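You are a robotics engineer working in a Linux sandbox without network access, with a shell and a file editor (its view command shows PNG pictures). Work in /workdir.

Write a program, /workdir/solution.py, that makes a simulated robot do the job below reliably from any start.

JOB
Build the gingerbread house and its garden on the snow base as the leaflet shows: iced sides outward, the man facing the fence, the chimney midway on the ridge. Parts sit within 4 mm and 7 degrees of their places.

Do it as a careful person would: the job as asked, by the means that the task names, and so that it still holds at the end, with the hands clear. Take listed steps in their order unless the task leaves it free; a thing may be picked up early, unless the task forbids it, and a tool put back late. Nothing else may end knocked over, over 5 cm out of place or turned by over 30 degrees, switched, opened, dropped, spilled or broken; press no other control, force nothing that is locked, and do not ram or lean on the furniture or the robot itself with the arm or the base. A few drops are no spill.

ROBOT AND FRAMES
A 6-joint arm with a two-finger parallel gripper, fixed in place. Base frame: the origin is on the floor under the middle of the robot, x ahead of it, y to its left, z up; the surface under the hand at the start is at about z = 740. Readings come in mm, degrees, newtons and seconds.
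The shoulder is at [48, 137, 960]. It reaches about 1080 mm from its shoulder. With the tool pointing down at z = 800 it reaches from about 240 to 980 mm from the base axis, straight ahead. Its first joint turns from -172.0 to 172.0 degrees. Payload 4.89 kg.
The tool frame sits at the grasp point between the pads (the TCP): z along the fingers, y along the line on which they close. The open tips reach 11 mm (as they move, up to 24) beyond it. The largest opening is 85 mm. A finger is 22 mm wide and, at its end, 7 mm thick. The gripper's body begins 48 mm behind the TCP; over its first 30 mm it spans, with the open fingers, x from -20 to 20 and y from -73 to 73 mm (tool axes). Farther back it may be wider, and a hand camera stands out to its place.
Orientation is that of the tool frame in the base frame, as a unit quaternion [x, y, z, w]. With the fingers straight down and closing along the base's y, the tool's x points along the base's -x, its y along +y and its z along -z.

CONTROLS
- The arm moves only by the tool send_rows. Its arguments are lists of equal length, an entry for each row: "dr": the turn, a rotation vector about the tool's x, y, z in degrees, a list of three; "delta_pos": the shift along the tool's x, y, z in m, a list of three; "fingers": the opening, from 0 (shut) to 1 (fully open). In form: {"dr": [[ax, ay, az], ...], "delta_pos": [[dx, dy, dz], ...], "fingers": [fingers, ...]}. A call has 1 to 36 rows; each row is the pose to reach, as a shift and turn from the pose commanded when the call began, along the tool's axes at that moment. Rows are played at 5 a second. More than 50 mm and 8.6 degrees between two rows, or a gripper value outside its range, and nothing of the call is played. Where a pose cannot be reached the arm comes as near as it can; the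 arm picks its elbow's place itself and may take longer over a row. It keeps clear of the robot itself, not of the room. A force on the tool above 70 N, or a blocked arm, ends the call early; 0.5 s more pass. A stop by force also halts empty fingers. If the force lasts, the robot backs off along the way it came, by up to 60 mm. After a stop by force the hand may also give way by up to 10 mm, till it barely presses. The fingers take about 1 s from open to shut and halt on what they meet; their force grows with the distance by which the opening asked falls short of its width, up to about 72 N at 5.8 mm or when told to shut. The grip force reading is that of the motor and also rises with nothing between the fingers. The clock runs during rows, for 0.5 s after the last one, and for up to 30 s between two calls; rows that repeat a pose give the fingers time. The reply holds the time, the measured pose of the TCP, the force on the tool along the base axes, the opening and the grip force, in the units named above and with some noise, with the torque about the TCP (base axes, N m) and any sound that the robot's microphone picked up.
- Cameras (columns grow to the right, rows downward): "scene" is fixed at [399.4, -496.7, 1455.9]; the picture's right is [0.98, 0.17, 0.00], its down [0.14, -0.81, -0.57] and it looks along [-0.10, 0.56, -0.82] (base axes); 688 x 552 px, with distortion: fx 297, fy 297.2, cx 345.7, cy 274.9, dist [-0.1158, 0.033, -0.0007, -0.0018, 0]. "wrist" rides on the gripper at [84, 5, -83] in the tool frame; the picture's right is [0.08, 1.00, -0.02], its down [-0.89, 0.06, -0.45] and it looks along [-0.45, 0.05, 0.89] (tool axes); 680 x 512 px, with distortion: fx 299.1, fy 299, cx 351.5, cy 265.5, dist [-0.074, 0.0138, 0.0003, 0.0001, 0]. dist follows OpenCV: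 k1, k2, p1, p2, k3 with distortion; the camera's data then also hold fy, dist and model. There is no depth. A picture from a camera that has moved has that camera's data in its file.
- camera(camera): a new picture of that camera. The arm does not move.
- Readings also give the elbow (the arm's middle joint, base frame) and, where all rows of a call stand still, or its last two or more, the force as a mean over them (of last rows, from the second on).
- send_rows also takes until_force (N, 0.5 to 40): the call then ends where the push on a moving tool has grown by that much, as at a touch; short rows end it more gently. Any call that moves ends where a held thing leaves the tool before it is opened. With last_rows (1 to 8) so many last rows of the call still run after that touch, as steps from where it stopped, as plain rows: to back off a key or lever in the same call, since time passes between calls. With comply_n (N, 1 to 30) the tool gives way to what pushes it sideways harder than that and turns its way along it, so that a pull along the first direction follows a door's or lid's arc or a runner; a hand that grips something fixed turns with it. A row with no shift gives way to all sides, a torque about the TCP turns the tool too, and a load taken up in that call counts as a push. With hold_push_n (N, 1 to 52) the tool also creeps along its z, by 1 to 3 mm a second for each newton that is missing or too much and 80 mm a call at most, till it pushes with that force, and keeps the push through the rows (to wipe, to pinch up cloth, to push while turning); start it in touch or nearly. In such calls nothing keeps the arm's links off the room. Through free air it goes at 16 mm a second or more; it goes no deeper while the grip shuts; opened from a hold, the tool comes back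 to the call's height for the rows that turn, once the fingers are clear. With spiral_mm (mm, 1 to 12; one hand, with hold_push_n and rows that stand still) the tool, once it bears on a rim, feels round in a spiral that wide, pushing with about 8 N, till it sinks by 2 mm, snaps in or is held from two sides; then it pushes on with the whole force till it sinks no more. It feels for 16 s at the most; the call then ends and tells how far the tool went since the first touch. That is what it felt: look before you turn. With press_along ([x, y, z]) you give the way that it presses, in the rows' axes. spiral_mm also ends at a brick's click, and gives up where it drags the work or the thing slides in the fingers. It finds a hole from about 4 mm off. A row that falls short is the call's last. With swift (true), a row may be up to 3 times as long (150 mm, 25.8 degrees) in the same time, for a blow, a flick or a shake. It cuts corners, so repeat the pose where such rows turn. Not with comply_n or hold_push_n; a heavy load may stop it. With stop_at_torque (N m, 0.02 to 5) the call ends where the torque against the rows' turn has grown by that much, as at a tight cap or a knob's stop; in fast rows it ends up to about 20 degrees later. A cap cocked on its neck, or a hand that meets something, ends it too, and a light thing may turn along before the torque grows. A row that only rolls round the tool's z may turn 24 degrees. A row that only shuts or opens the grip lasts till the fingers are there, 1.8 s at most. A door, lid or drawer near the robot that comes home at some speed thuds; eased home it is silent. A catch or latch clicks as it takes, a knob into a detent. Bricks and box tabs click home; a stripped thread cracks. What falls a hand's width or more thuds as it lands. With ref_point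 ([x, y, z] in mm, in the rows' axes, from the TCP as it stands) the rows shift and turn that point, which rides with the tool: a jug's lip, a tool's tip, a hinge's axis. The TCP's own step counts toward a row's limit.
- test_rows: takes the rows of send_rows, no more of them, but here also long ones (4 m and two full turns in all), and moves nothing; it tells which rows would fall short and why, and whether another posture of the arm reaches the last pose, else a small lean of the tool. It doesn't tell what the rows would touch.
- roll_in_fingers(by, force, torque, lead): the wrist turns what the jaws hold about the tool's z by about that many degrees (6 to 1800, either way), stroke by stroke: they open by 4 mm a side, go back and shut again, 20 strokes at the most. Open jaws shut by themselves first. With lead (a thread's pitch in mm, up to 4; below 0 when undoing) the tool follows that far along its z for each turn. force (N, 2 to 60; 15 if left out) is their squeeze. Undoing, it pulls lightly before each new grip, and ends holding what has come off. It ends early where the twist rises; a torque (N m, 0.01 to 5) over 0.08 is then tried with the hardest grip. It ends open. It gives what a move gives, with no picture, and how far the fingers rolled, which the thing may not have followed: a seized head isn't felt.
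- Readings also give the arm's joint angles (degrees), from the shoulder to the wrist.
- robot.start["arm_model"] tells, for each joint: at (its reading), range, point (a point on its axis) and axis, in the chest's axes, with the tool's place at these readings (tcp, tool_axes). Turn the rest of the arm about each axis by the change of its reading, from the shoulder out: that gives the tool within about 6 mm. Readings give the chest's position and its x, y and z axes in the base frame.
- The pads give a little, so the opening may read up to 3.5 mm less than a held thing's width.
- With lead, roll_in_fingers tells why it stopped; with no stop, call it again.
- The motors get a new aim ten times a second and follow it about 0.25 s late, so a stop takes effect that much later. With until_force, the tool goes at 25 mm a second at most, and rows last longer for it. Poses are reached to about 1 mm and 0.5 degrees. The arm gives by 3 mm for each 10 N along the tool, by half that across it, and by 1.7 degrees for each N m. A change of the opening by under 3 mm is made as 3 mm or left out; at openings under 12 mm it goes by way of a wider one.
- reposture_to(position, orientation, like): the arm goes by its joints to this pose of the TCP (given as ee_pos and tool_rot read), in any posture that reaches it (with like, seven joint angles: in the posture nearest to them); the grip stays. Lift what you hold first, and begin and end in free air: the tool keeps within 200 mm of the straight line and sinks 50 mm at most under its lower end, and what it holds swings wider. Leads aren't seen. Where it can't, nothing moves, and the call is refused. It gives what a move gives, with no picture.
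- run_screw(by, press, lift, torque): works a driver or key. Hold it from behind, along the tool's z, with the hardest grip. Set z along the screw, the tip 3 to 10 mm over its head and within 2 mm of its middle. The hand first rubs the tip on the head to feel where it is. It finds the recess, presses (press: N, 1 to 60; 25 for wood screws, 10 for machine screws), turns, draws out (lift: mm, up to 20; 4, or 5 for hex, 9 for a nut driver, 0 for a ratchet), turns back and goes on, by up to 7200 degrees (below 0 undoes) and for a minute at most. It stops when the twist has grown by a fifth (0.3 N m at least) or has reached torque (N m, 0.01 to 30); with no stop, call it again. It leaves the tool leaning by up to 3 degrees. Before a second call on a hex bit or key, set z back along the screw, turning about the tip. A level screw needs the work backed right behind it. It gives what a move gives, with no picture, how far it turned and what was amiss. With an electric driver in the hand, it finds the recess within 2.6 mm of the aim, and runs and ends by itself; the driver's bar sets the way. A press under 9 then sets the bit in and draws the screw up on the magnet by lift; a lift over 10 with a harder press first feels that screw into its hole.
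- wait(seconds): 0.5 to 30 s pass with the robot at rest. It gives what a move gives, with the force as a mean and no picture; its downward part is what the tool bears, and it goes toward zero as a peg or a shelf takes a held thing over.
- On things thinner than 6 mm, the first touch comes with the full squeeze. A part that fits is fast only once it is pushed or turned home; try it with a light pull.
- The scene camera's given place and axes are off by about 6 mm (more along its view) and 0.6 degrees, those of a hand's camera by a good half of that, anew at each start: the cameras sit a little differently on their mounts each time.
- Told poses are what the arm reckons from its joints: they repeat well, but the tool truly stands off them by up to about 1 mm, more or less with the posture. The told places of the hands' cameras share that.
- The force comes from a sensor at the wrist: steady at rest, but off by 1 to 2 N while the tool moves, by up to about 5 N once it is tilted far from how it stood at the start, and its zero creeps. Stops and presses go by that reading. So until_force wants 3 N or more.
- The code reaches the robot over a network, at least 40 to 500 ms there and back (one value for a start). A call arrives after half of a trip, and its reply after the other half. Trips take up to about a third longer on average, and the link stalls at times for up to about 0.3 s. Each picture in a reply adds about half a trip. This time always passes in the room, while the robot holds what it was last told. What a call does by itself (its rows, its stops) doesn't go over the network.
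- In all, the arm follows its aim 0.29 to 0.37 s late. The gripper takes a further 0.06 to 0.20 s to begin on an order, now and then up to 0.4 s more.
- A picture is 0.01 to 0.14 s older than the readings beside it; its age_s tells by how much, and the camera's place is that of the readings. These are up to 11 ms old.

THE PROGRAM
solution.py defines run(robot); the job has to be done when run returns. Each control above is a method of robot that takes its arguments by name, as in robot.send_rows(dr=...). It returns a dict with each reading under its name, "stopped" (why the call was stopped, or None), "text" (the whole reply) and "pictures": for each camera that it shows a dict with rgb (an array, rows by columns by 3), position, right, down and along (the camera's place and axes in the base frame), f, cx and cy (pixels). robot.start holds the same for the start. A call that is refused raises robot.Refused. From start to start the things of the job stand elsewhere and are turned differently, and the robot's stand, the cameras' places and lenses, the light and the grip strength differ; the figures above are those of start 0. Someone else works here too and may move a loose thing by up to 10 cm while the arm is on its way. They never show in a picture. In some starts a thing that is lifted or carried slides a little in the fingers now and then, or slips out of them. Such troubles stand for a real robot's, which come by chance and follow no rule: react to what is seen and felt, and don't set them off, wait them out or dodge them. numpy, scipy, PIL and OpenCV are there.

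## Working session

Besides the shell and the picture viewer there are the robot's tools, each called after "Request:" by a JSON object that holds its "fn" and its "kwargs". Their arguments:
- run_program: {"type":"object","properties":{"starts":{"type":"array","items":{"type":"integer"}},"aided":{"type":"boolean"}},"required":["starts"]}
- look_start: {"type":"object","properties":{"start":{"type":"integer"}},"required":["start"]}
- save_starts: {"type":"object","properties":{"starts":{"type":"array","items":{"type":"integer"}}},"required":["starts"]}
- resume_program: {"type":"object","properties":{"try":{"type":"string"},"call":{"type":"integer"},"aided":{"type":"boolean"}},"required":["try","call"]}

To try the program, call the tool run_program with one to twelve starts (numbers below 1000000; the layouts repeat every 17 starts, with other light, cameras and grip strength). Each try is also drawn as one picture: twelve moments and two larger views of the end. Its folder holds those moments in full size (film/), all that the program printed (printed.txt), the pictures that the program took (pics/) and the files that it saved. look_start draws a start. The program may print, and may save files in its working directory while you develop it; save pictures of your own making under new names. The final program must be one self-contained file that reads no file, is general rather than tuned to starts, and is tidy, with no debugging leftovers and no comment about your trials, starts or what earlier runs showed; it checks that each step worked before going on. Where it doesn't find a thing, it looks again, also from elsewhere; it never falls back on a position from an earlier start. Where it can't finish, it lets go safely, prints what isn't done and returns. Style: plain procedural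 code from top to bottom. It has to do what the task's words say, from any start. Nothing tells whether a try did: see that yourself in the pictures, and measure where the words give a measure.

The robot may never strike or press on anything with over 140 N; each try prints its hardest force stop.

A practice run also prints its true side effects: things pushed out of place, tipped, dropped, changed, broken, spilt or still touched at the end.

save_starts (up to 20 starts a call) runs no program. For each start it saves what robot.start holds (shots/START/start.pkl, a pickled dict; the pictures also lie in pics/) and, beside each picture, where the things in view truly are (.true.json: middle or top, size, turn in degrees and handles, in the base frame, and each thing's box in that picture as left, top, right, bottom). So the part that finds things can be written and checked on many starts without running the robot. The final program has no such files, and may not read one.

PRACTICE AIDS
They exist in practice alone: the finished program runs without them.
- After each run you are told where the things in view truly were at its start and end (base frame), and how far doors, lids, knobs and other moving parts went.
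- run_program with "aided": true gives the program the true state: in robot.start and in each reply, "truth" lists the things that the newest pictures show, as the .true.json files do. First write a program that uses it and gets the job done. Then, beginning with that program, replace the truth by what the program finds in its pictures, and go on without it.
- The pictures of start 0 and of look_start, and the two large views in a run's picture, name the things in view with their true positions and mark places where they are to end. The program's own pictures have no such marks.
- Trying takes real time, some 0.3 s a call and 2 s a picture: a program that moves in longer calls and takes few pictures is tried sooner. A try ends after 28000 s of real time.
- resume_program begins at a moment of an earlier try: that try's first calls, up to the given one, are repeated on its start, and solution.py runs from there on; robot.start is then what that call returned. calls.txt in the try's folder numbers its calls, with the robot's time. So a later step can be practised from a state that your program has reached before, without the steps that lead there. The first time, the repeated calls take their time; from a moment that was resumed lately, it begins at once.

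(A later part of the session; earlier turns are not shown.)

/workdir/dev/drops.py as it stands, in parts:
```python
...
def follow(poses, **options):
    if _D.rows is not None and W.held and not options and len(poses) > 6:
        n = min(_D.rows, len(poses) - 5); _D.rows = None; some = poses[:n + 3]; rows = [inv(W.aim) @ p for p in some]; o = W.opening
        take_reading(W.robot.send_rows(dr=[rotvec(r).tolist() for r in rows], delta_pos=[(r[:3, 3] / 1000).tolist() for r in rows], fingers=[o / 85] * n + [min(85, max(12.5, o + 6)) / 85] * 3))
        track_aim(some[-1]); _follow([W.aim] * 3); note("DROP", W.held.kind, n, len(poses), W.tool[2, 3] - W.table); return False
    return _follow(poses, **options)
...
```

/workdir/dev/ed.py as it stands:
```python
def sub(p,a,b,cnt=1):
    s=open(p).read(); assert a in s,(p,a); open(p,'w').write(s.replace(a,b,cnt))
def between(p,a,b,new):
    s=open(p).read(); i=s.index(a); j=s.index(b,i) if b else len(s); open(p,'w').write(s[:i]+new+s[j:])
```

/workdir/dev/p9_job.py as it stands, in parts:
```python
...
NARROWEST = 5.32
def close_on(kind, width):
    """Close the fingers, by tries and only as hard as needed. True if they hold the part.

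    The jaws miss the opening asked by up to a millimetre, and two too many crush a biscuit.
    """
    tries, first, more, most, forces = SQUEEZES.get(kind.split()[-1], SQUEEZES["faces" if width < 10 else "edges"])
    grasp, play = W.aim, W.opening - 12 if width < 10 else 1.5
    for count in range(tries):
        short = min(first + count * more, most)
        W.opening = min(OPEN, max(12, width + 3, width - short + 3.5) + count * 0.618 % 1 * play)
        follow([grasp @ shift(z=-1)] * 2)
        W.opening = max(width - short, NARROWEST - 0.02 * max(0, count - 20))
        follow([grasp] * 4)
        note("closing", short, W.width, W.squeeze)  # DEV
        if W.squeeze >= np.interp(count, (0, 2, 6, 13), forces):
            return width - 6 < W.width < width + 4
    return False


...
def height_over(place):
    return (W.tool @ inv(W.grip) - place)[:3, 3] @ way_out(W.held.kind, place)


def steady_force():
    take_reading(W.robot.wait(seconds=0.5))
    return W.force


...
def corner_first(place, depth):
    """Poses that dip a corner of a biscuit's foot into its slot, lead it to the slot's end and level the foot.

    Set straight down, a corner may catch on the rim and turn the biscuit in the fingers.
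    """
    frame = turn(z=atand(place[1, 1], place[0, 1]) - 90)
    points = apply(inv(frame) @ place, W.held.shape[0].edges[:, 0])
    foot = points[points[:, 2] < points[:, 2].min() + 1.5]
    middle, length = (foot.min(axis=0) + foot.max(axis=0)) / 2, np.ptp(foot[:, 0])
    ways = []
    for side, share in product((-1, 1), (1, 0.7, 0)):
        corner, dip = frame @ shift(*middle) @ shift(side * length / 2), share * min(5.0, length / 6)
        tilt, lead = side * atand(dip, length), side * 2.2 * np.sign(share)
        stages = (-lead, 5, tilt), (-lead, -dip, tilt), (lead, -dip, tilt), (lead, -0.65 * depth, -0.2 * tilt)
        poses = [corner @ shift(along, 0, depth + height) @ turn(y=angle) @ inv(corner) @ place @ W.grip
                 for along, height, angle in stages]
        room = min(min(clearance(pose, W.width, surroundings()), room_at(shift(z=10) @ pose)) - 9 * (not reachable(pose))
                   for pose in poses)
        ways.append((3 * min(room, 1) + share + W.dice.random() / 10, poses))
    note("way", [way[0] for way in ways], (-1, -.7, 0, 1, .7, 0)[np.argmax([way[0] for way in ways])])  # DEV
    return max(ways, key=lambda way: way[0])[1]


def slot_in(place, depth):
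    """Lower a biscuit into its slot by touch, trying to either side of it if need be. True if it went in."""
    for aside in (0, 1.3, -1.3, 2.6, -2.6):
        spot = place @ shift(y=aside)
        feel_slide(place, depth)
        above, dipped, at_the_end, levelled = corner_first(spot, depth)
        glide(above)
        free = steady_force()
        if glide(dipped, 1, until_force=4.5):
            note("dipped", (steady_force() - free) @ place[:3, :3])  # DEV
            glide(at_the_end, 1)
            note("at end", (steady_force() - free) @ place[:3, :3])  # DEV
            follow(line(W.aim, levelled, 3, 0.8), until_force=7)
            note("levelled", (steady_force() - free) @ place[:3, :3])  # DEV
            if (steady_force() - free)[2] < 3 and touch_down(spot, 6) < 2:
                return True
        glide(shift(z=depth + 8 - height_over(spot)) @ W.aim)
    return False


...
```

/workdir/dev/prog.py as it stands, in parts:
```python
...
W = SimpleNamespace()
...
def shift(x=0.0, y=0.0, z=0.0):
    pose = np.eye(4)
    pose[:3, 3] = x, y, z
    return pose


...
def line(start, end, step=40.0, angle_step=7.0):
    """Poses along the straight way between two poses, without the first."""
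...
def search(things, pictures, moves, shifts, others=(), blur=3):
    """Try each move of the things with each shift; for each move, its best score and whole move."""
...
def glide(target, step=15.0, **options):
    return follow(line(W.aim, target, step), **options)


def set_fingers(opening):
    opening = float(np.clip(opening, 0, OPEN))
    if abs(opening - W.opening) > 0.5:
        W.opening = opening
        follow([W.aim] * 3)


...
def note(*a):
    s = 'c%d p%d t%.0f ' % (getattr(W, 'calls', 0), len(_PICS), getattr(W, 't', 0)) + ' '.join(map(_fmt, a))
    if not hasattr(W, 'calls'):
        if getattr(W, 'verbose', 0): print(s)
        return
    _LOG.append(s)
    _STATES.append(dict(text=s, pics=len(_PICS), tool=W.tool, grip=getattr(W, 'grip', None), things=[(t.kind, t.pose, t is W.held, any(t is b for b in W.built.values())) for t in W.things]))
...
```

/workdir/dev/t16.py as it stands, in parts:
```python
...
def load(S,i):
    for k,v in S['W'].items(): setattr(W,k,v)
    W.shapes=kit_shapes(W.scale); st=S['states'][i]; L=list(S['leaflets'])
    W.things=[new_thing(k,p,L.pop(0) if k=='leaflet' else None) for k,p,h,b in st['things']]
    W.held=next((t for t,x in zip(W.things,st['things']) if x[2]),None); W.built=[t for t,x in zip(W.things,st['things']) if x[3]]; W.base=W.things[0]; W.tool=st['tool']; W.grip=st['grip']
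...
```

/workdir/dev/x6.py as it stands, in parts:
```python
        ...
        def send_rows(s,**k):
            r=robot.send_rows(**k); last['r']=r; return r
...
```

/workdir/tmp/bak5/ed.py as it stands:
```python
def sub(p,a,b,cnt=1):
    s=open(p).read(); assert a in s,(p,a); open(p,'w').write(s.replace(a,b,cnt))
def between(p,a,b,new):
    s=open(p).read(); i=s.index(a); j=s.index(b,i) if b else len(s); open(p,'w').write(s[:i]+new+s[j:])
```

```bash
cd /workdir/runs; python - <<'EOF'
import glob,re,pickle,numpy as np
rows=[]
for d in sorted(glob.glob('03[5679]*/log.txt')+glob.glob('04[02]*/log.txt')):
    S=pickle.load(open(d.replace('log.txt','state.pkl'),'rb')); C={c[0]:c[2] for c in S['calls']}; s=S['W']['scale']; k=''
    if s>0.975: continue
    for l in open(d):
        w=l.split()
        if len(w)<5: continue
        if w[3]=='==': k=w[4]; n=0
        elif w[3]=='closing' and k in('lower','upper') and float(w[5])<9:
            c=int(w[0][1:]); rows.append((int(d[9:12]),n,C[c-1]['grip_width'],6*s,float(w[5]),float(w[6]),C[c]['t']-C[c-1]['t'],C[c-1]['t']-C.get(c-2,C[c-1])['t'])); n+=1
R=np.array(rows); np.save('/tmp/R.npy',R); print(len(R))
for lo in range(11,25):
    m=(R[:,2]>=lo)&(R[:,2]<lo+1)&(R[:,1]>0)
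    if m.any(): print(lo,m.sum(),'P(>3)=%.2f P(>.3)=%.2f'%((R[m,5]>3).mean(),(R[m,5]>.3).mean()))
for n in range(16):
    m=R[:,1]==n
    if m.any(): print('n',n,m.sum(),'%.2f %.2f'%((R[m,5]>3).mean(),(R[m,5]>.3).mean()),end=' | ')
EOF
cat /workdir/dev/x18.py | head -50; ls /workdir/runs/03[34]*
```

```text
457
12 30 P(>3)=0.03 P(>.3)=0.07
13 18 P(>3)=0.50 P(>.3)=0.56
14 56 P(>3)=0.04 P(>.3)=0.12
15 15 P(>3)=0.27 P(>.3)=0.33
16 22 P(>3)=0.23 P(>.3)=0.32
17 40 P(>3)=0.28 P(>.3)=0.53
18 70 P(>3)=0.01 P(>.3)=0.13
19 21 P(>3)=0.33 P(>.3)=0.48
20 30 P(>3)=0.10 P(>.3)=0.27
21 14 P(>3)=0.00 P(>.3)=0.00
22 50 P(>3)=0.06 P(>.3)=0.14
23 10 P(>3)=0.30 P(>.3)=0.70
24 2 P(>3)=0.00 P(>.3)=0.00
n 0 79 0.37 0.72 | n 1 52 0.10 0.21 | n 2 47 0.09 0.17 | n 3 43 0.07 0.09 | n 4 40 0.12 0.33 | n 5 37 0.24 0.24 | n 6 29 0.17 0.38 | n 7 24 0.21 0.29 | n 8 19 0.16 0.47 | n 9 16 0.06 0.12 | n 10 14 0.07 0.21 | n 11 12 0.00 0.00 | n 12 12 0.33 0.58 | n 13 6 0.17 0.33 | n 14 4 0.00 0.25 | n 15 3 0.33 0.33 | def _run(robot):
    restore(robot); rng=np.random.default_rng(1)
    def fing(vals,dy=0,dz=0,ramp=False):
        W.opening=vals[-1]; n=len(vals)
        r=robot.send_rows(dr=[[0,0,0]]*n,delta_pos=[[0,dy/1000,dz/1000*((i+1)/n if ramp else 1)] for i in range(n)],fingers=[v/85 for v in vals]); take_reading(r); W.aim=W.aim@shift(0,dy,dz); return r
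    def trial(tag,w,a,mode,dy):
        b=fing([rng.uniform(12,13.5)]*2,dy,-4)
        r=fing([a]*(4,1,4)[mode],0,4,mode==2); r2=robot.wait(seconds=.6); r3=fing([a]*2)
        note('D',tag,w,a,mode,*[x[k] for x in (r,r2,r3) for k in ('grip_width','finger_force')],r['t']-b['t'],r3['t']-r2['t'])
    for k in range(30): trial('e',0,(5.5,6.3)[k//3%2],k%3,0)
    for kind in ('side wall','lower tree'):
        plan=min((p for p in (plan_move([t],[t.pose]) for t in W.things if t.kind==kind) if p),key=lambda p:p.cost); part=plan.part
        g=plan.start@plan.grip; w=plan.width; set_fingers(w+12)
        ready=backed_off(g,part,w+12); travel(ready); glide(g,until_force=6); y=0
        V=[w-.3,w-.6,w-.9] if 'tree' in kind else [w-.4,w-.7,w-1.2,w-1.8]
        for k in range(len(V)*30):
            y2=rng.uniform(-.7,.7); trial(kind[0],w,V[k//3%len(V)],k%3,y2-y); y=y2
        fing([w+12]); glide(ready)
/workdir/runs/033_start235:
calls.txt
film
film.png
g.pkl
pics
printed.txt
solution.py

/workdir/runs/034_start235:
calls.txt
film
film.png
printed.txt
solution.py
```

```bash
cd /workdir && cat > solution.py <<'EOF'
import numpy as np, pickle
def run(robot):
    rng=np.random.default_rng(1); out={}
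    def fing(vals,dz=0):
        n=len(vals); return robot.send_rows(dr=[[0,0,0]]*n,delta_pos=[[0,0,dz/1000]]*n,fingers=[v/85 for v in vals])['grip_width']
    for mode in 'ABCDEF':
        fing([85]*5); fing([23.7]*5); L=out[mode]=[]
        for n in range(30):
            f=12+n*0.618%1*11.7; g=12+n*0.618%1*1.5
            if mode=='A': t=[fing([f]*2,-1)]
            if mode=='B': t=[fing([g+3]*2,-1),fing([g]*2)]
            if mode=='C': t=[fing([g-3]*2,-1),fing([g]*2)]
            if mode=='D': t=[fing([g]*2,-1)]
            if mode=='E': t=[fing([g]*2,-1),fing([g+2.5]*2)]
            if mode=='F': t=[fing([8.5+n*0.618%1*4]*2,-1)]
            L.append(t+[fing([5.32]*4,1)])
    pickle.dump(out,open('g.pkl','wb'))
EOF
```

```text
(no output)
```

Request:
{"fn": "run_program", "kwargs": {"starts": [268], "aided": true}}

```text
start 268: the program ran to its end; ended at 609 s after 462 calls; force stops 0; side effects: none; picture: runs/043_start268/film.png
truly, at the start (base frame, mm): snow base middle [726.0, 247.0, 747.0], turned -84.0 degrees; window gable middle [762.0, 477.0, 799.0], turned 82.0 degrees; door gable middle [798.0, 472.0, 799.0], turned 82.0 degrees; side wall middle [726.0, 483.0, 776.0], turned 82.0 degrees; roof panel middle [443.0, 416.0, 749.0], turned -35.0 degrees; lower tree half middle [780.0, 12.0, 777.0], turned 93.0 degrees; upper tree half middle [783.0, -74.0, 776.0], turned -87.0 degrees; biscuit fence middle [707.0, 9.0, 763.0], turned 93.0 degrees; cake pop middle [532.0, 144.0, 746.0], turned -89.0 degrees; side wall middle [690.0, 488.0, 776.0], turned 82.0 degrees; roof panel middle [549.0, -43.0, 749.0], turned -104.0 degrees; lower tree half middle [743.0, 10.0, 777.0], turned 93.0 degrees; upper tree half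 middle [747.0, -75.0, 776.0], turned -87.0 degrees; biscuit fence middle [671.0, 7.0, 763.0], turned 93.0 degrees; cake pop middle [878.0, -161.0, 746.0], turned -115.0 degrees; gingerbread man middle [711.0, -77.0, 778.0], turned 93.0 degrees
truly, at the end (base frame, mm): snow base middle [726.0, 247.0, 747.0], turned -84.0 degrees; window gable middle [762.0, 477.0, 799.0], turned 82.0 degrees; door gable middle [798.0, 472.0, 799.0], turned 82.0 degrees; side wall middle [726.0, 483.0, 776.0], turned 82.0 degrees; roof panel middle [443.0, 416.0, 749.0], turned -35.0 degrees; lower tree half middle [780.0, 12.0, 777.0], turned 93.0 degrees; upper tree half middle [783.0, -74.0, 776.0], turned -87.0 degrees; biscuit fence middle [707.0, 9.0, 763.0], turned 93.0 degrees; cake pop middle [532.0, 144.0, 746.0], turned -89.0 degrees; side wall middle [690.0, 488.0, 776.0], turned 82.0 degrees; roof panel middle [549.0, -43.0, 749.0], turned -104.0 degrees; lower tree half middle [743.0, 10.0, 777.0], turned 93.0 degrees; upper tree half middle [747.0, -75.0, 776.0], turned -87.0 degrees; biscuit fence middle [671.0, 7.0, 763.0], turned 93.0 degrees; cake pop middle [878.0, -161.0, 746.0], turned -115.0 degrees; gingerbread man middle [711.0, -77.0, 778.0], turned 93.0 degrees
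```

```bash
cd /workdir && python - <<'EOF'
import pickle
o=pickle.load(open('runs/043_start268/g.pkl','rb'))
for m,L in o.items(): print(m,' '.join('>'.join('%.1f'%x for x in l) for l in L))
EOF
```

```text
A 11.5>5.1 19.2>6.4 15.2>4.8 21.6>5.1 17.3>4.8 12.8>5.1 20.3>4.8 15.7>5.6 22.7>5.1 18.4>4.8 13.6>5.6 21.6>5.1 17.3>4.5 12.5>4.8 19.5>5.6 15.7>5.1 22.1>6.4 18.4>4.8 13.6>5.1 20.3>4.8 15.7>5.6 23.7>5.1 19.2>4.5 14.4>5.1 22.1>4.5 17.6>4.8 12.8>6.1 20.0>6.1 15.2>6.4 23.2>4.5
B 14.7>12.0>5.6 15.7>12.8>5.6 15.7>12.8>5.1 16.3>13.1>4.8 16.0>12.8>5.6 14.7>11.5>5.6 15.7>12.5>5.1 15.2>12.5>4.8 16.8>13.6>5.1 15.2>12.5>4.8 14.7>12.0>5.6 16.8>12.8>5.6 15.7>12.5>5.1 15.2>12.0>4.5 16.3>13.6>5.1 14.7>12.0>6.1 16.0>13.1>4.5 15.2>12.5>4.8 14.7>11.5>5.6 16.3>13.6>5.1 15.2>12.5>4.8 16.3>13.6>5.1 16.3>13.1>4.8 15.7>12.8>5.6 16.3>13.6>5.1 16.0>13.1>6.4 15.2>12.5>4.5 16.3>12.5>5.1 15.2>12.0>4.5 16.3>13.6>4.8
C 9.6>12.8>5.6 9.1>13.1>6.1 8.3>12.5>4.8 9.9>12.8>6.1 9.6>12.8>5.6 9.1>12.5>4.8 9.6>13.6>4.8 9.9>12.8>6.1 9.9>12.8>6.1 9.9>12.8>6.1 9.9>12.8>6.1 9.9>13.1>6.4 9.9>13.1>4.5 8.8>12.0>6.1 9.9>13.1>6.1 9.9>13.1>4.5 10.4>13.1>4.8 9.6>12.5>4.8 9.9>12.8>5.6 9.6>12.8>5.1 8.8>12.8>5.6 10.4>13.6>5.1 9.9>13.1>4.5 8.8>12.0>6.1 9.9>12.8>6.1 9.9>12.8>6.1 8.0>12.0>4.5 10.4>13.1>4.8 9.6>12.5>5.1 10.4>13.1>4.5
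D 12.0>6.4 13.1>4.8 12.8>5.1 13.1>4.8 12.8>5.6 12.5>5.1 13.1>4.5 12.5>5.1 13.1>6.1 13.1>6.4 12.5>4.8 12.8>5.6 12.5>4.8 12.0>6.1 12.8>6.1 12.0>6.1 12.8>6.1 12.8>6.1 12.0>5.6 12.8>5.6 12.5>5.1 13.1>4.5 12.5>5.1 12.0>6.1 13.1>4.5 12.5>4.8 11.5>5.6 12.5>5.1 12.5>4.5 13.6>5.1
E 11.5>14.4>5.1 13.1>16.0>6.4 12.5>15.2>4.5 13.6>16.3>5.1 13.1>16.0>6.4 12.5>15.2>4.5 13.6>16.3>4.8 12.0>14.7>6.1 12.8>16.0>6.1 13.1>16.0>6.1 12.0>15.2>4.5 13.1>16.3>4.8 12.8>15.7>5.6 12.5>15.7>5.1 13.1>16.0>4.5 12.5>15.2>4.8 13.6>16.8>5.6 12.5>15.7>5.1 12.0>15.2>6.1 13.1>16.0>6.4 12.5>15.2>4.8 13.6>16.8>5.1 13.1>16.3>4.8 12.8>15.7>5.6 13.6>16.3>5.1 12.5>15.2>4.5 12.5>15.7>5.1 13.1>16.0>6.4 12.5>15.2>4.5 13.6>16.3>5.1
F 8.0>6.1 11.2>4.5 8.8>5.1 12.0>6.1 9.9>6.4 8.3>5.1 11.2>4.5 9.1>5.6 12.5>4.8 10.9>6.1 8.0>4.8 11.5>5.1 10.4>4.8 9.6>6.1 11.2>6.1 9.9>5.1 12.5>4.8 10.9>5.6 9.6>5.1 11.2>4.8 9.6>5.1 12.5>4.5 10.4>5.1 8.3>4.8 12.0>6.1 9.6>6.1 7.7>6.1 10.9>5.6 9.6>5.1 12.0>4.5
```

```bash
cd /workdir && cat > solution.py <<'EOF'
import numpy as np, pickle
def run(robot):
    out={}; print(robot.start['grip_width'])
    def fing(vals,dz=0):
        n=len(vals); r=robot.send_rows(dr=[[0,0,0]]*n,delta_pos=[[0,0,dz/1000]]*n,fingers=[v/85 for v in vals]); return r['grip_width'],r['finger_force']
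    for mode in 'AGHI':
        L=out[mode]=[]
        for n in range(20 if mode=='A' else 40):
            f=12+n*0.618%1*11.7
            if mode=='A': t=fing([f]*2,-1)
            if mode=='G':
                for _ in range(n%3): fing([13]*3); fing([8.3]*3)
                t=fing([13]*2,-1)
            if mode=='H': t=fing(([13]*3+[8.3]*3)*(1+n%3)+[13]*3,-1)
            if mode=='I': t=fing([f+4,12,12,12],-1)
            L.append((t[0],*fing([5.32]*4,1)))
    pickle.dump(out,open('g.pkl','wb'))
EOF
```

```text
(no output)
```

Request:
{"fn": "resume_program", "kwargs": {"try": "040_start268", "call": 360, "aided": true}}

```text
start 268: the program ran to its end; ended at 1278 s after 358 calls; force stops 0; side effects: house trunk1 is still touched; picture: runs/044_start268/film.png
truly, at the start (base frame, mm): snow base middle [726.0, 247.0, 747.0], turned -84.0 degrees; window gable middle [762.0, 477.0, 799.0], turned 82.0 degrees; door gable middle [798.0, 472.0, 799.0], turned 82.0 degrees; side wall middle [726.0, 483.0, 776.0], turned 82.0 degrees; roof panel middle [443.0, 416.0, 749.0], turned -35.0 degrees; lower tree half middle [780.0, 12.0, 777.0], turned 93.0 degrees; upper tree half middle [783.0, -74.0, 776.0], turned -87.0 degrees; biscuit fence middle [707.0, 9.0, 763.0], turned 93.0 degrees; cake pop middle [532.0, 144.0, 746.0], turned -89.0 degrees; side wall middle [690.0, 488.0, 776.0], turned 82.0 degrees; roof panel middle [549.0, -43.0, 749.0], turned -104.0 degrees; lower tree half middle [743.0, 10.0, 777.0], turned 93.0 degrees; upper tree half middle [747.0, -75.0, 776.0], turned -87.0 degrees; biscuit fence middle [671.0, 7.0, 763.0], turned 93.0 degrees; cake pop middle [878.0, -161.0, 746.0], turned -115.0 degrees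; gingerbread man middle [711.0, -77.0, 778.0], turned 93.0 degrees
truly, at the end (base frame, mm): snow base middle [724.0, 247.0, 747.0], turned -84.0 degrees; lower tree half middle [780.0, 12.0, 777.0], turned 93.0 degrees; upper tree half middle [783.0, -74.0, 776.0], turned -87.0 degrees; biscuit fence middle [707.0, 9.0, 763.0], turned 93.0 degrees; cake pop middle [532.0, 144.0, 746.0], turned -89.0 degrees; lower tree half middle [743.0, 10.0, 777.0], turned 93.0 degrees; upper tree half middle [747.0, -75.0, 776.0], turned -87.0 degrees; biscuit fence middle [671.0, 7.0, 763.0], turned 93.0 degrees; cake pop middle [878.0, -161.0, 746.0], turned -115.0 degrees; gingerbread man middle [711.0, -77.0, 778.0], turned 93.0 degrees; red gumdrop middle [870.0, -92.0, 750.0], turned -168.0 degrees; yellow gumdrop middle [429.0, 45.0, 750.0], turned -44.0 degrees; purple gumdrop middle [342.0, 12.0, 750.0], turned 116.0 degrees; figure rack middle [727.0, -33.0, 746.0], turned -87.0 degrees; gingerbread leaflet middle [992.0, 147.0, 872.0], turned -95.0 degrees; setting nut middle [676.0, -288.0, 749.0], turned -64.0 degrees
24.0
```

```bash
cd /workdir && python - <<'EOF'
import pickle,glob
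o=pickle.load(open(glob.glob('runs/044*/g.pkl')[0],'rb'))
for m,L in o.items(): print(m,' '.join('%.1f/%.1f'%l[1:] for l in L).replace('/0.0','').replace('/0.1',''))
EOF
```

```text
A 5.6 5.6/0.6 6.1 6.1 5.6/0.2 5.6/1.0 6.1 6.1 6.1 6.1 6.1 5.6/0.3 6.1 6.1 6.1 5.6 5.6/1.2 6.1 6.1 6.1
G 5.6 5.6/1.4 6.1 5.6/0.4 6.1 5.6/1.6 6.1/0.2 6.1 5.6/1.6 6.1 6.1 5.6/2.7 6.1 6.1 6.1 6.1/0.2 6.1 6.1 5.6/4.3 6.1 5.6/0.5 6.1 6.1 5.6/2.5 6.1 6.1 5.6/2.7 6.1 6.1 5.6/2.3 6.1 6.1 5.6/2.5 6.1 6.1 5.6/1.6 6.1 6.1 5.6/2.9 6.1
H 6.1 5.6/2.7 5.6/0.2 6.1 5.6/1.6 5.6/0.3 6.1 5.6/1.4 5.6/0.7 6.1 5.6/0.8 5.6/0.4 6.1 6.1 5.6/3.2 6.1 5.6/1.7 5.6/0.6 6.1 5.6/1.9 5.6/0.3 6.1 5.6/1.2 5.6/0.4 6.1 5.6/0.9 5.6 6.1 5.6/1.2 5.6/1.2 6.1 5.6/1.2 5.6 6.1 5.6/1.4 5.6/0.2 6.1 5.6/1.5 5.6 5.6/2.6
I 6.1 6.1 6.1 5.6/4.3 6.1/0.2 6.1 6.4 5.6/3.3 6.1 6.1 6.4 5.6/3.8 6.1 6.1 6.1 6.4 5.6/3.2 6.1 6.1/0.2 5.6/1.7 6.1 6.1 5.6/1.8 6.1 6.1 6.1/0.2 6.4 5.6/2.8 6.1 5.6/4.7 6.1 6.1 6.1 6.4 5.6/4.0 6.1/0.2 5.6/4.2 6.1 6.1 5.6/2.0
```

```bash
cd /workdir/runs; python - <<'EOF'
import glob,re,numpy as np
F={}
for d in sorted(glob.glob('037*/log.txt')+glob.glob('039*/log.txt')+glob.glob('04[02]*/log.txt')):
    for l in open(d):
        w=l.split()
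        if len(w)<5: continue
        if w[3]=='==': k=w[4]
        elif w[3]=='dipped': F.setdefault(k,[]).append(float(re.search(r'(\S+)\]',l)[1]))
for k,v in F.items(): print(k,len(v),np.sort(v)[-6:])
EOF
cd ../dev; python - <<'EOF'
from ed import *
sub('p9_job.py','''    The jaws miss the opening asked by up to a millimetre, and two too many crush a biscuit.
''','''    The jaws miss the opening asked by up to a millimetre, and two too many crush a biscuit.
    On the thinnest parts they miss alike each time, unless they make idle strokes in between.
''')
sub('p9_job.py','''        short = min(first + count * more, most)
''','''        for opening in (13, 8.3) * min(count, 8) if width < 6.4 else ():
            set_fingers(opening)
        short = min(first + count * more, most)
''')
sub('p9_job.py','max(width - short, NARROWEST - 0.02 * max(0, count - 20))','max(width - short, NARROWEST)')
sub('p9_job.py','''        stages = (-lead, 5, tilt), (-lead, -dip, tilt), (lead, -dip, tilt), (lead, -0.65 * depth, -0.2 * tilt)
''','''        end = lead * (0.6 if W.held_width > 10 else 1)
        stages = (-lead, 5, tilt), (-lead, -dip, tilt), (end, -dip, tilt), (end, -0.65 * depth, -0.2 * tilt)
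''')
sub('p9_job.py','''        if glide(dipped, 1, until_force=4.5):
            note("dipped", (steady_force() - free) @ place[:3, :3])  # DEV
            glide(at_the_end, 1)
            note("at end", (steady_force() - free) @ place[:3, :3])  # DEV
            follow(line(W.aim, levelled, 3, 0.8), until_force=7)
            note("levelled", (steady_force() - free) @ place[:3, :3])  # DEV
''','''        if glide(dipped, 1, until_force=4.5) and (steady_force() - free)[2] < 2.6:
            note("dipped", (W.force - free) @ place[:3, :3])  # DEV
            glide(at_the_end, 1)
            note("at end", (W.force - free) @ place[:3, :3])  # DEV
            follow(line(W.aim, levelled, 3, 0.8), until_force=7)
            note("levelled", (W.force - free) @ place[:3, :3])  # DEV
''')
sub('p9_job.py','''        glide(shift(z=depth + 8 - height_over(spot)) @ W.aim)
''','''        note("PROBE missed", (W.force - free) @ place[:3, :3], height_over(spot))  # DEV
        glide(shift(z=depth + 8 - height_over(spot)) @ W.aim)
''')
EOF
grep -n "# DEV" p*_*.py | grep "steady\|dice\|glide\|follow\|take_" ; cat drops.py
```

```text
window 36 [0.7 0.7 0.8 0.9 1.  1.1]
side 76 [1.  1.1 1.3 1.8 2.  2.7]
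door 38 [0.8 0.9 1.  1.1 1.1 1.9]
lower 69 [2.  2.8 2.9 3.1 3.5 4. ]
man 31 [0.8 0.9 0.9 0.9 1.3 1.4]
fence 63 [1.1 1.1 1.1 1.1 2.9 3.2]
PARK 3 [0.1 0.3 0.4]

# forced drops
_D = SimpleNamespace(rows=None, seen=set(), step=None, rng=None, mode=0, t0=_time.time())
_follow, _pick, _do_step = follow, pick, do_step
def do_step(step):
    _D.step = step; return _do_step(step)
def pick(plan):
    _D.rows = None; _pick(plan)
    if _D.step is not None and _D.step not in _D.seen:
        _D.seen.add(_D.step)
        if _D.step in _D.steps: _D.rows = int(_D.rng.uniform(0, 1) * 16)
def follow(poses, **options):
    if _D.rows is not None and W.held and not options and len(poses) > 6:
        n = min(_D.rows, len(poses) - 5); _D.rows = None; some = poses[:n + 3]; rows = [inv(W.aim) @ p for p in some]; o = W.opening
        take_reading(W.robot.send_rows(dr=[rotvec(r).tolist() for r in rows], delta_pos=[(r[:3, 3] / 1000).tolist() for r in rows], fingers=[o / 85] * n + [min(85, max(12.5, o + 6)) / 85] * 3))
        track_aim(some[-1]); _follow([W.aim] * 3); note("DROP", W.held.kind, n, len(poses), W.tool[2, 3] - W.table); return False
    return _follow(poses, **options)
def find_all(kinds, pictures, _f=find_all):
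    return _f(kinds, pictures) if len(kinds) > 1 or _D.__dict__.setdefault('far%s' % _D.step, W.calls) == W.calls else False
def build(_b=build):
    _D.rng = np.random.default_rng(int(abs(W.base.pose[0, 3]) * 100)); _D.steps = _D.rng.choice(19, 4, replace=False); _b()
```

```bash
cd /workdir/runs; python - <<'EOF'
import glob,re,numpy as np
for d in sorted(glob.glob('037*/log.txt')+glob.glob('039*/log.txt')+glob.glob('04[02]*/log.txt')):
    on=0;o=''
    for l in open(d):
        w=l.split()
        if len(w)<5: continue
        if w[3]=='==': k=w[4]
        elif w[3]=='dipped' and float(re.search(r'(\S+)\]',l)[1])>2.5 and k!='fence': on=1
        if on and w[3] in('dipped','at','levelled','placed'): o+=' '+' '.join(w[3:13 if w[3]=='placed' else 9])
        if on and w[3]=='placed': print(d[9:12],o[:230]); on=0;o=''
EOF
```

```text
250  dipped [0.2 -0.4 3.1] at end [3.9 0.4 1.6] levelled [2.6 -1.2 6.2] dipped [0.1 1.3 2.8] at end [3.7 1.1 1.2] levelled [2.8 0.0 1.0] placed lower tree 0.64 1.99 0.48 T[0.6 -0.4 -0.0]/-0 (0.64
259  dipped [-0.1 0.2 2.7] at end [0.7 0.2 2.3] levelled [-0.2 -0.0 4.8] dipped [-0.3 0.9 0.3] at end [0.3 0.4 0.3] levelled [-0.0 0.5 0.6] placed side wall 0.57 4.77 7.73 T[1.1 -0.4 5.4]/8 (0.39
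261  dipped [0.8 0.8 3.5] at end [-2.0 0.5 0.1] levelled [0.8 0.5 0.2] placed lower tree 0.64 2.40 0.45 T[-1.2 -1.1 -0.7]/-0 (0.64
284  dipped [0.1 1.7 2.9] at end [-0.1 0.7 -0.1] levelled [0.3 0.1 -0.4] placed lower tree 0.63 2.63 0.92 T[-1.7 0.3 -0.2]/0 (0.63
285  dipped [0.4 -1.3 4.0] at end [0.9 -2.3 7.2] levelled [0.5 -0.3 8.2] dipped [-0.2 0.5 -0.2] at end [-0.2 0.3 -0.1] levelled [-0.7 1.0 -0.2] placed lower tree 0.58 2.05 1.17 T[0.5 -0.0 0.1]/-0 (0.58
```

```bash
cd /workdir/dev; sed -n 1,130p p2_shapes.py; sed -n 172,250p p2_shapes.py
```

```text
# ---------------------------------------------------------------- solids

UPRIGHT = turn(x=90)
SIDEWAYS = turn(z=90) @ turn(x=90)


def box(width, depth, x=0.0, y=0.0):
    return np.array([(-1, -1), (1, -1), (1, 1), (-1, 1)]) * (width / 2, depth / 2) + (x, y)


def arc(radius, x=0.0, y=0.0, start=0.0, end=342.0, count=20):
    angles = np.linspace(start, end, count)
    return np.c_[x + radius * cosd(angles), y + radius * sind(angles)]


def mirrored(*half):
    """A whole outline from its right half, given from bottom to top."""
    return np.array([*half, *[(-x, y) for x, y in half[::-1] if x > 1e-6]], float)


def solid(outline, holes, colour, frame):
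    """What prisms and turned solids share: a map of the distance from their outline."""
    step = max(0.4, np.ptp(outline, axis=0).max() / 350)
    corner = outline.min(0) - 3
    inside = np.zeros(((np.ptp(outline, axis=0) + 6) / step).astype(int)[::-1] + 1, np.uint8)
    for ring, value in [(outline, 1), *[(hole, 0) for hole in holes]]:
        cv2.fillPoly(inside, [np.round((ring - corner) / step).astype(np.int32)], value)
    depth = np.maximum(ndimage.distance_transform_edt(inside) - 1, 0)
    field = (ndimage.distance_transform_edt(1 - inside) - depth) * step
    return SimpleNamespace(field=field, corner=corner, step=step, colour=colour,
                           frame=frame, unframe=inv(frame))


def prism(outline, low, high, colour=None, holes=(), frame=np.eye(4), scale=1.0):
    """An anticlockwise outline drawn out along z.

    Each sample of its edges holds a point, a direction and the normals of the two faces.
    """
    outline, low, high = np.array(outline) * scale, low * scale, high * scale
    holes = [np.array(hole)[::-1] * scale for hole in holes]
    piece = solid(outline, holes, colour, frame)
    spacing = max(1.5, np.ptp(outline, axis=0).max() / 80)
    up, edges = np.array([0.0, 0.0, 1.0]), []

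    def add_edge(start, end, face, other_face):
        count = max(1, round(norm(end - start) / spacing))
        for part in (np.arange(count) + 0.5) / count:
            edges.append([start + (end - start) * part, unit(end - start), face, other_face])

    for ring in [outline, *holes]:
        ring = np.c_[ring, np.zeros(len(ring))]
        outward = unit(np.cross(np.roll(ring, -1, axis=0) - ring, up))
        for k, point in enumerate(ring):
            add_edge(ring[k - 1] + high * up, point + high * up, outward[k - 1], up)
            add_edge(ring[k - 1] + low * up, point + low * up, outward[k - 1], -up)
            if np.cross(outward[k - 1], outward[k]) @ up > 0:
                add_edge(point + low * up, point + high * up, outward[k - 1], outward[k])
    piece.edges = np.array(edges) @ frame[:3, :3].T
    piece.edges[:, 0] += frame[:3, 3]
    cells = np.argwhere(piece.field < max(-2.5, 0.6 * piece.field.min()))
    cells = cells[np.random.default_rng(0).choice(len(cells), 40)]
    spots = cells[:, ::-1] * piece.step + piece.corner
    piece.skin = apply(frame, np.c_[spots, np.tile([low, high], 20)])
    piece.bounds = np.array([[*outline.min(0), low], [*outline.max(0), high]])
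    piece.turned = False
    return piece


def lathe(profile, colour=None, scale=1.0):
    """A profile of (radius, z), from bottom to top, turned about z."""
    profile = np.array(profile) * scale
    piece = solid(mirrored(*profile), [], colour, np.eye(4))
    meridian = []
    for start, end in zip(profile, profile[1:]):
        count = max(1, round(norm(end - start) / 1.5))
        across, up = unit(end - start)
        for part in (np.arange(count) + 0.5) / count:
            radius, z = start + (end - start) * part
            meridian.append([(radius, 0, z), (0, 1, 0), (up, 0, -across), (up, 0, -across)])
    piece.edges = np.concatenate([np.array(meridian) @ turn(z=angle)[:3, :3].T
                                  for angle in range(0, 360, 8)])
    radius, low, high = profile[:, 0].max(), profile[0, 1], profile[-1, 1]
    heights = np.linspace(min((low + high) / 2, high - 1.4 * radius), high - 0.5 * radius, 20)
    piece.skin = np.c_[arc(0.4 * radius, end=2600), heights]
    piece.bounds = np.array([[-radius, -radius, low], [radius, radius, high]])
    piece.turned = True
    return piece


def piece_distance(piece, points):
    """The signed distance of points, given in the piece's own frame, from its surface."""
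    flat = points[..., :2]
    if piece.turned:
        flat = np.stack([norm(flat), points[..., 2]], axis=-1)
    cells = (flat - piece.corner) / piece.step
    kept = np.clip(cells, 0, np.array(piece.field.shape[::-1]) - 1)
    index = np.round(kept).astype(int)
    distance = piece.field[index[..., 1], index[..., 0]] + norm(cells - kept) * piece.step
    if piece.turned:
        return distance
    beyond = np.maximum(piece.bounds[0, 2] - points[..., 2], points[..., 2] - piece.bounds[1, 2])
    return np.where((distance > 0) & (beyond > 0),
                    np.hypot(distance, beyond), np.maximum(distance, beyond))


def distance_to(thing, points):
    local = apply(inv(thing.pose), points)
    return np.min([piece_distance(piece, apply(piece.unframe, local))
                   for piece in thing.shape], axis=0)


def hidden_by(thing, points, eye, margin):
    """Which points the thing, grown by margin, hides from the eye."""
    hidden = np.zeros(len(points), bool)
    for piece in thing.shape:
        unplace = piece.unframe @ inv(thing.pose)
        start = apply(unplace, points)
        way = apply(unplace, eye) - start + 1e-9
        crossings = (piece.bounds[:, None] + [[[-margin]], [[margin]]] - start) / way
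        enter = np.maximum(crossings.min(0).max(1), 0)
        leave = np.minimum(crossings.max(0).min(1), 1)
        near = np.flatnonzero((enter < leave) & ~hidden)
        if len(near):
            parts = np.linspace(enter[near], leave[near], 14)[..., None]
            hidden[near] = piece_distance(piece, start[near] + parts * way[near]).min(0) < margin
    return hidden



# ---------------------------------------------------------------- the kit

SLOPE = 40.0
APEX = 72 + 55 * sind(SLOPE) / cosd(SLOPE)
BASE_TOP, BASE_FLOOR, RACK_TOP, RACK_FLOOR = 17.0, 6.0, 14.0, 4.0
HOUSE_Y = 48.0
RACKED = {"wall rack": [("side wall", 0, -57), ("side wall", 0, -19), ("gable", 0, 19), ("gable", 0, 57)],
          "figure rack": [("fence", -45, -57), ("fence", -45, -19), ("man", 45, -19),
                          ("lower tree", -45, 19), ("lower tree", -45, 57),
                          ("upper tree", 45, 19), ("upper tree", 45, 57)]}
FOOT_WIDTHS = {"side wall": 94, "gable": 110, "fence": 64, "man": 32, "lower tree": 20, "upper tree": 57}
GUMDROP_HOLES = {"purple": (0, -98), "yellow": (0, -68), "red": (0, -38)}
POP_HOLES = ((-46, -48), (-100, -52))
POP_STICK = 55.0
FLAT = ("window gable", "door gable", "side wall", "lower tree", "upper tree", "man", "fence")
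ICED_ON_ONE_SIDE = ("window gable", "door gable", "side wall", "man")


def on_slope(down, out):
    """A gable's point, so far down from the apex and so far out from the slope."""
    return down * cosd(SLOPE) + out * sind(SLOPE), APEX - down * sind(SLOPE) + out * cosd(SLOPE)


def kit_shapes(scale):
    """The shapes of all things. Flat parts stand in their xz plane, with the icing toward -y."""
    def slab(outline, low, high, colour, holes=()):
        return prism(outline, low, high, colour, holes, scale=scale)

    def flat(outline, thickness, colour, holes=()):
        return [prism(outline, -thickness / 2, thickness / 2, colour, holes, UPRIGHT, scale)]

    def rack(width, kind):
        holes = [box(FOOT_WIDTHS[part] + 1, 8 - ("tree" in part), x, y) for part, x, y in RACKED[kind]]
        return [slab(box(width, 144), 0, RACK_TOP, None, holes)]

    slots = [box(111, 8, 0, HOUSE_Y + 55), box(111, 8, 0, HOUSE_Y - 55), box(33, 8, 88, -52)]
    for side in (-1, 1):
        slots += [box(8, 95, 51.5 * side, HOUSE_Y), box(21, 7, 108 * side, HOUSE_Y),
                  box(65, 8, 58 * side, -102)]
    slots += [arc(8.8, *hole) for hole in GUMDROP_HOLES.values()]
    slots += [arc(3.5, *hole, end=324, count=10) for hole in POP_HOLES]
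    peg = [on_slope(*p) for p in ((59.2, 0), (59.2, 10), (57, 13.4), (48, 13.4), (45.8, 10), (45.8, 0))]
    gable = mirrored((55, 0), (55, 72), *peg, (0, APEX))
    door = mirrored((12.5, 13), *arc(12.5, 0, 40, 0, 90, 5))
    fence = mirrored((32, 0), (32, 35), (24, 44), (16, 35), (8, 44), (0, 35))
    lower_tree = mirrored((10, 0), (10, 20), (28.5, 20), (15, 40), (22.5, 40), (12.4, 57.5),
                          (16.3, 57.5), (6.5, 72), (5.5, 72), (3.5, 68), (3.5, 47.5))
    upper_tree = mirrored((3.5, 30), (3.5, 0), (28.5, 0), (17, 22.3), (22.5, 22.3),
                          (12.8, 40), (16, 40), (0, 70))
    man = mirrored((16, 0), (15, 12), (10.5, 26), (9.7, 40.3),
                   *arc(5.2, 19, 45.5, -90, 90, 5), (7, 51), *arc(10, 0, 64, -60, 90, 8))
    return {
        "base": [slab(box(277, 237), 6, BASE_TOP, "white", slots),
                 slab(box(288, 248), 0, 6, None)],
        "wall rack": rack(127, "wall rack"),
        "figure rack": rack(171, "figure rack"),
        "gable": flat(gable, 7, "brown"),
        "window gable": flat(gable, 7, "brown", [box(22, 24, 0, 55)]),
        "door gable": flat(gable, 7, "brown", [door]),
        "side wall": flat(box(94, 70, 0, 35), 7, "brown"),
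        "fence": flat(fence, 7, "brown"),
        "man": flat(man, 7, "brown"),
        "lower tree": flat(lower_tree, 6, "green"),
        "upper tree": flat(upper_tree, 6, "green"),
        "roof": [slab(box(143.5, 82.4), 0, 7, "brown", [box(10, 15, x, -10) for x in (-55, 55)]),
                 slab(box(22, 22, 0, -4.7), 7, 21.4, "pink"),
                 slab(box(138, 3, 0, -37), 7, 8.5, "white")],
        "chimney": [*flat(mirrored((0, 11.4), (13.6, 0), (15.7, 0), (15.7, 38)), 24, "brown"),
                    slab(box(33.2, 25.8), 38, 41.2, "white")],
        "pop": [lathe(arc(11, 0, POP_STICK, -90, 90, 23), "pink", scale),
                lathe([(0, 0), *arc(1, 2, 1, -90, 0, 4), (3, POP_STICK - 11)], "white", scale)],
        **{colour + " gumdrop": [lathe([(0, 0), *arc(1, 7, 1, -90, 0, 10), *arc(8, 0, 16, 0, 90, 12)],
                                       colour, scale)] for colour in GUMDROP_HOLES},
    }
```

```bash
cd /workdir/dev; cat p7_icing.py
```

```text
# ---------------------------------------------------------------- telling the iced sides

def strokes(*lines):
    """Points (x, z) along lines on a face and along their mirror images."""
    points = np.concatenate([np.linspace(line[:2], line[2:], 8) for line in lines])
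    return np.r_[points, points * (-1, 1)]


# For each kind: points on the icing, and for each of them a bare point on either side.
ICING = {"gable": (strokes((4, 104.2, 24, 87.7), (26, 86, 46, 69.6), (48, 64, 48, 40)),
                   strokes((1.5, 100, 21, 84.2), (23, 82.5, 43, 66.1), (43.5, 64, 43.5, 40)),
                   strokes((7, 107.7, 27, 91.2), (29, 89.5, 49, 73.1), (52.5, 64, 52.5, 40))),
         "wall": (strokes((14, 50, 29, 50), (14, 44, 29, 44), (14, 36, 29, 36)),
                  strokes((0, 50, 5, 50), (0, 44, 5, 44), (0, 36, 5, 36)),
                  strokes((38, 50, 42, 50), (38, 44, 42, 44), (38, 36, 42, 36))),
         "man": (strokes((4, 65, 4, 66.5), (0, 56.5, 4, 58.5), (18, 43, 18, 48)),
                 strokes((0, 68, 0, 71), (3, 51, 6, 48), (11, 44, 11, 47)),
                 strokes((0, 68, 0, 71), (0, 62, 0, 62), (22, 44, 22, 47)))}
WINDOW_TOPS = strokes((14, 50, 29, 50)), *[strokes((14, 20, 29, 20))] * 2
GABLE_DOT = strokes((0, 84, 2, 87)), *[strokes((10, 81, 13, 86))] * 2


def contrast(pose, marks, pictures, others):
    """The log ratios of the colours at marks to those beside them on the face toward -y.

    Also returns how much of the face was seen, where 1 is one whole good view.
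    """
    marks = [apply(pose, np.insert(points, 1, -3.7, axis=1) * W.scale) for points in marks]
    total, seen = np.zeros(3), 0.0
    for picture in pictures:
        way = camera_of(picture)[:3, 3] - marks[0].mean(axis=0)
        facing = -unit(way) @ pose[:3, 1]
        if facing > 0.15:
            shown = np.all([in_sight(picture, points, None, others) for points in marks], axis=0)
            mark, *bare = (np.log(sample(picture.rgb, project(picture, points[shown])) + 8) for points in marks)
            weight = min(1.0, facing * 400 / norm(way)) ** 3 / len(shown)
            total += weight * (mark - np.mean(bare, axis=0)).sum(axis=0)
            seen += weight * shown.sum()
    return total / (seen + 1e-3), seen


def face_the_icing(part, pictures):
    """Turn a part's model so that its icing lies as the pictures show."""
    evidence = 0.0
    for sign, pose in ((1, part.pose), (-1, part.pose @ turn(z=180))):
        ratios, seen = contrast(pose, ICING[part.kind.split()[-1]], pictures, without(W.things, [part]))
        evidence += sign * np.clip((ratios[1] - 0.11) / 0.08, -1, 2) * min(1.0, seen / 0.4)
    part.pose, part.doubtful = part.pose @ turn(z=180 * (evidence < 0)), abs(evidence) < 0.9
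    note("icing", part.kind, evidence)  # DEV


def face_upward(wall, pictures):
    """Turn a side wall's model so that its iced windows lie toward the top; its outline doesn't tell."""
    ratios, seen = contrast(wall.pose, WINDOW_TOPS, pictures, without(W.things, [wall]))
    wall.pose = wall.pose @ nudged(shift(*wall.middle), (0, 0, 0, 0, 180 * (ratios[1] < 0), 0))
    wall.doubtful = wall.doubtful or seen < 0.1 or abs(ratios[1]) < 0.1
    note("upward", ratios[1], seen)  # DEV


def door_evidence(gable, pictures):
    """Above zero if a gable shows the door and the red dot over it; below for the window and a yellow dot."""
    others = without(W.things, [gable])
    ratios, seen = contrast(gable.pose, GABLE_DOT, pictures, others)
    evidence = np.clip((ratios[0] - 2 * ratios[1]) / 0.2, -2, 2) * min(1.0, seen / 0.3)
    for sign, kind in ((1, "door gable"), (-1, "window gable")):
        edges = [visible_edges(picture, [new_thing(kind, gable.pose)], others) for picture in pictures]
        edges = [[values[in_opening(gable, edge[0])] for values in edge] for edge in edges]
        share = fit_edges(pictures, edges, lambda picture, points, _: project(picture, points), [0], [1], [2])[1]
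        evidence += sign * 6 * share * min(1.0, sum(weight.sum() for _, _, weight in edges) / 20)
        note("hole", kind, share, evidence)  # DEV
    return evidence


def in_opening(gable, points):
    x, _, z = apply(inv(gable.pose), points).T / W.scale
    return (abs(x) < 20) & (z > 10) & (z < 80)


def view_from(point, direction, distance):
    """Arm coordinates that put the camera about that way from a point, looking at it."""
    views = []
    for pitch, roll, spin in product((-20, 0, 20, 35), (-25, 0, 25), range(-160, 161, 40)):
        coords = within_reach(view_of(point, distance, pitch, roll, spin))
        camera = arm_pose(coords) @ W.mount
        way = unit(camera[:3, 3] - point)
        cost = 60 * norm(way - direction) + (abs(pitch) + abs(roll)) / 10
        views.append((cost + 200 * max(0, 0.87 + way @ camera[:3, 2]), coords))
    views.sort(key=lambda view: view[0])
    return next((coords for _, coords in views if reachable(arm_pose(coords))
                 and clearance(arm_pose(coords), OPEN, W.things) >= ROOMY), views[0][1])


def view_faces(pose, middle, distance, aside=0.0, rise=1.25):
    """Pictures from before and behind things that stand, or lie, in that pose."""
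    ways = [unit(pose[:3, :3] @ (aside, side, 0) + (0, 0, rise)) for side in (-1, 1)]
    return pictures_from([view_from(middle, way, distance) for way in ways])


def study_rack(rack):
    """Turn the models of a rack's one-sided parts as their icing lies, and name the gables."""
    group = [thing for thing in W.things if thing is rack
             or any(thing.kind == kind for kind, _, _ in RACKED[rack.kind])]
    parts = [part for part in group if part.kind.split()[-1] in ICING]
    gables = [part for part in parts if part.kind == "gable"]
    middle = np.mean([apply(part.pose, (0, 0, 55)) for part in parts], axis=0)
    pictures = []
    for aside, rise in ((0, 1.25), (0.6, 1.1), (-0.6, 1.7)):
        pictures += view_faces(rack.pose, middle, 190 + 25 * len(gables), aside, rise)
        move = refine(group, pictures, ON_TABLE, W.things)[0]
        for thing in group:
            thing.pose = move @ thing.pose
        for part in parts:
            face_the_icing(part, pictures)
        door_first = door_evidence(gables[0], pictures) - door_evidence(gables[1], pictures) if gables else np.inf
        note("evidence", rack.kind, door_first, six(inv(rack.pose) @ move @ rack.pose))  # DEV
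        if abs(door_first) > 2.5 and not any(part.doubtful for part in parts):
            break
    for gable, kind in zip(gables[::1 if door_first > 0 else -1], ("door gable", "window gable")):
        gable.kind, gable.shape = kind, W.shapes[kind]
```

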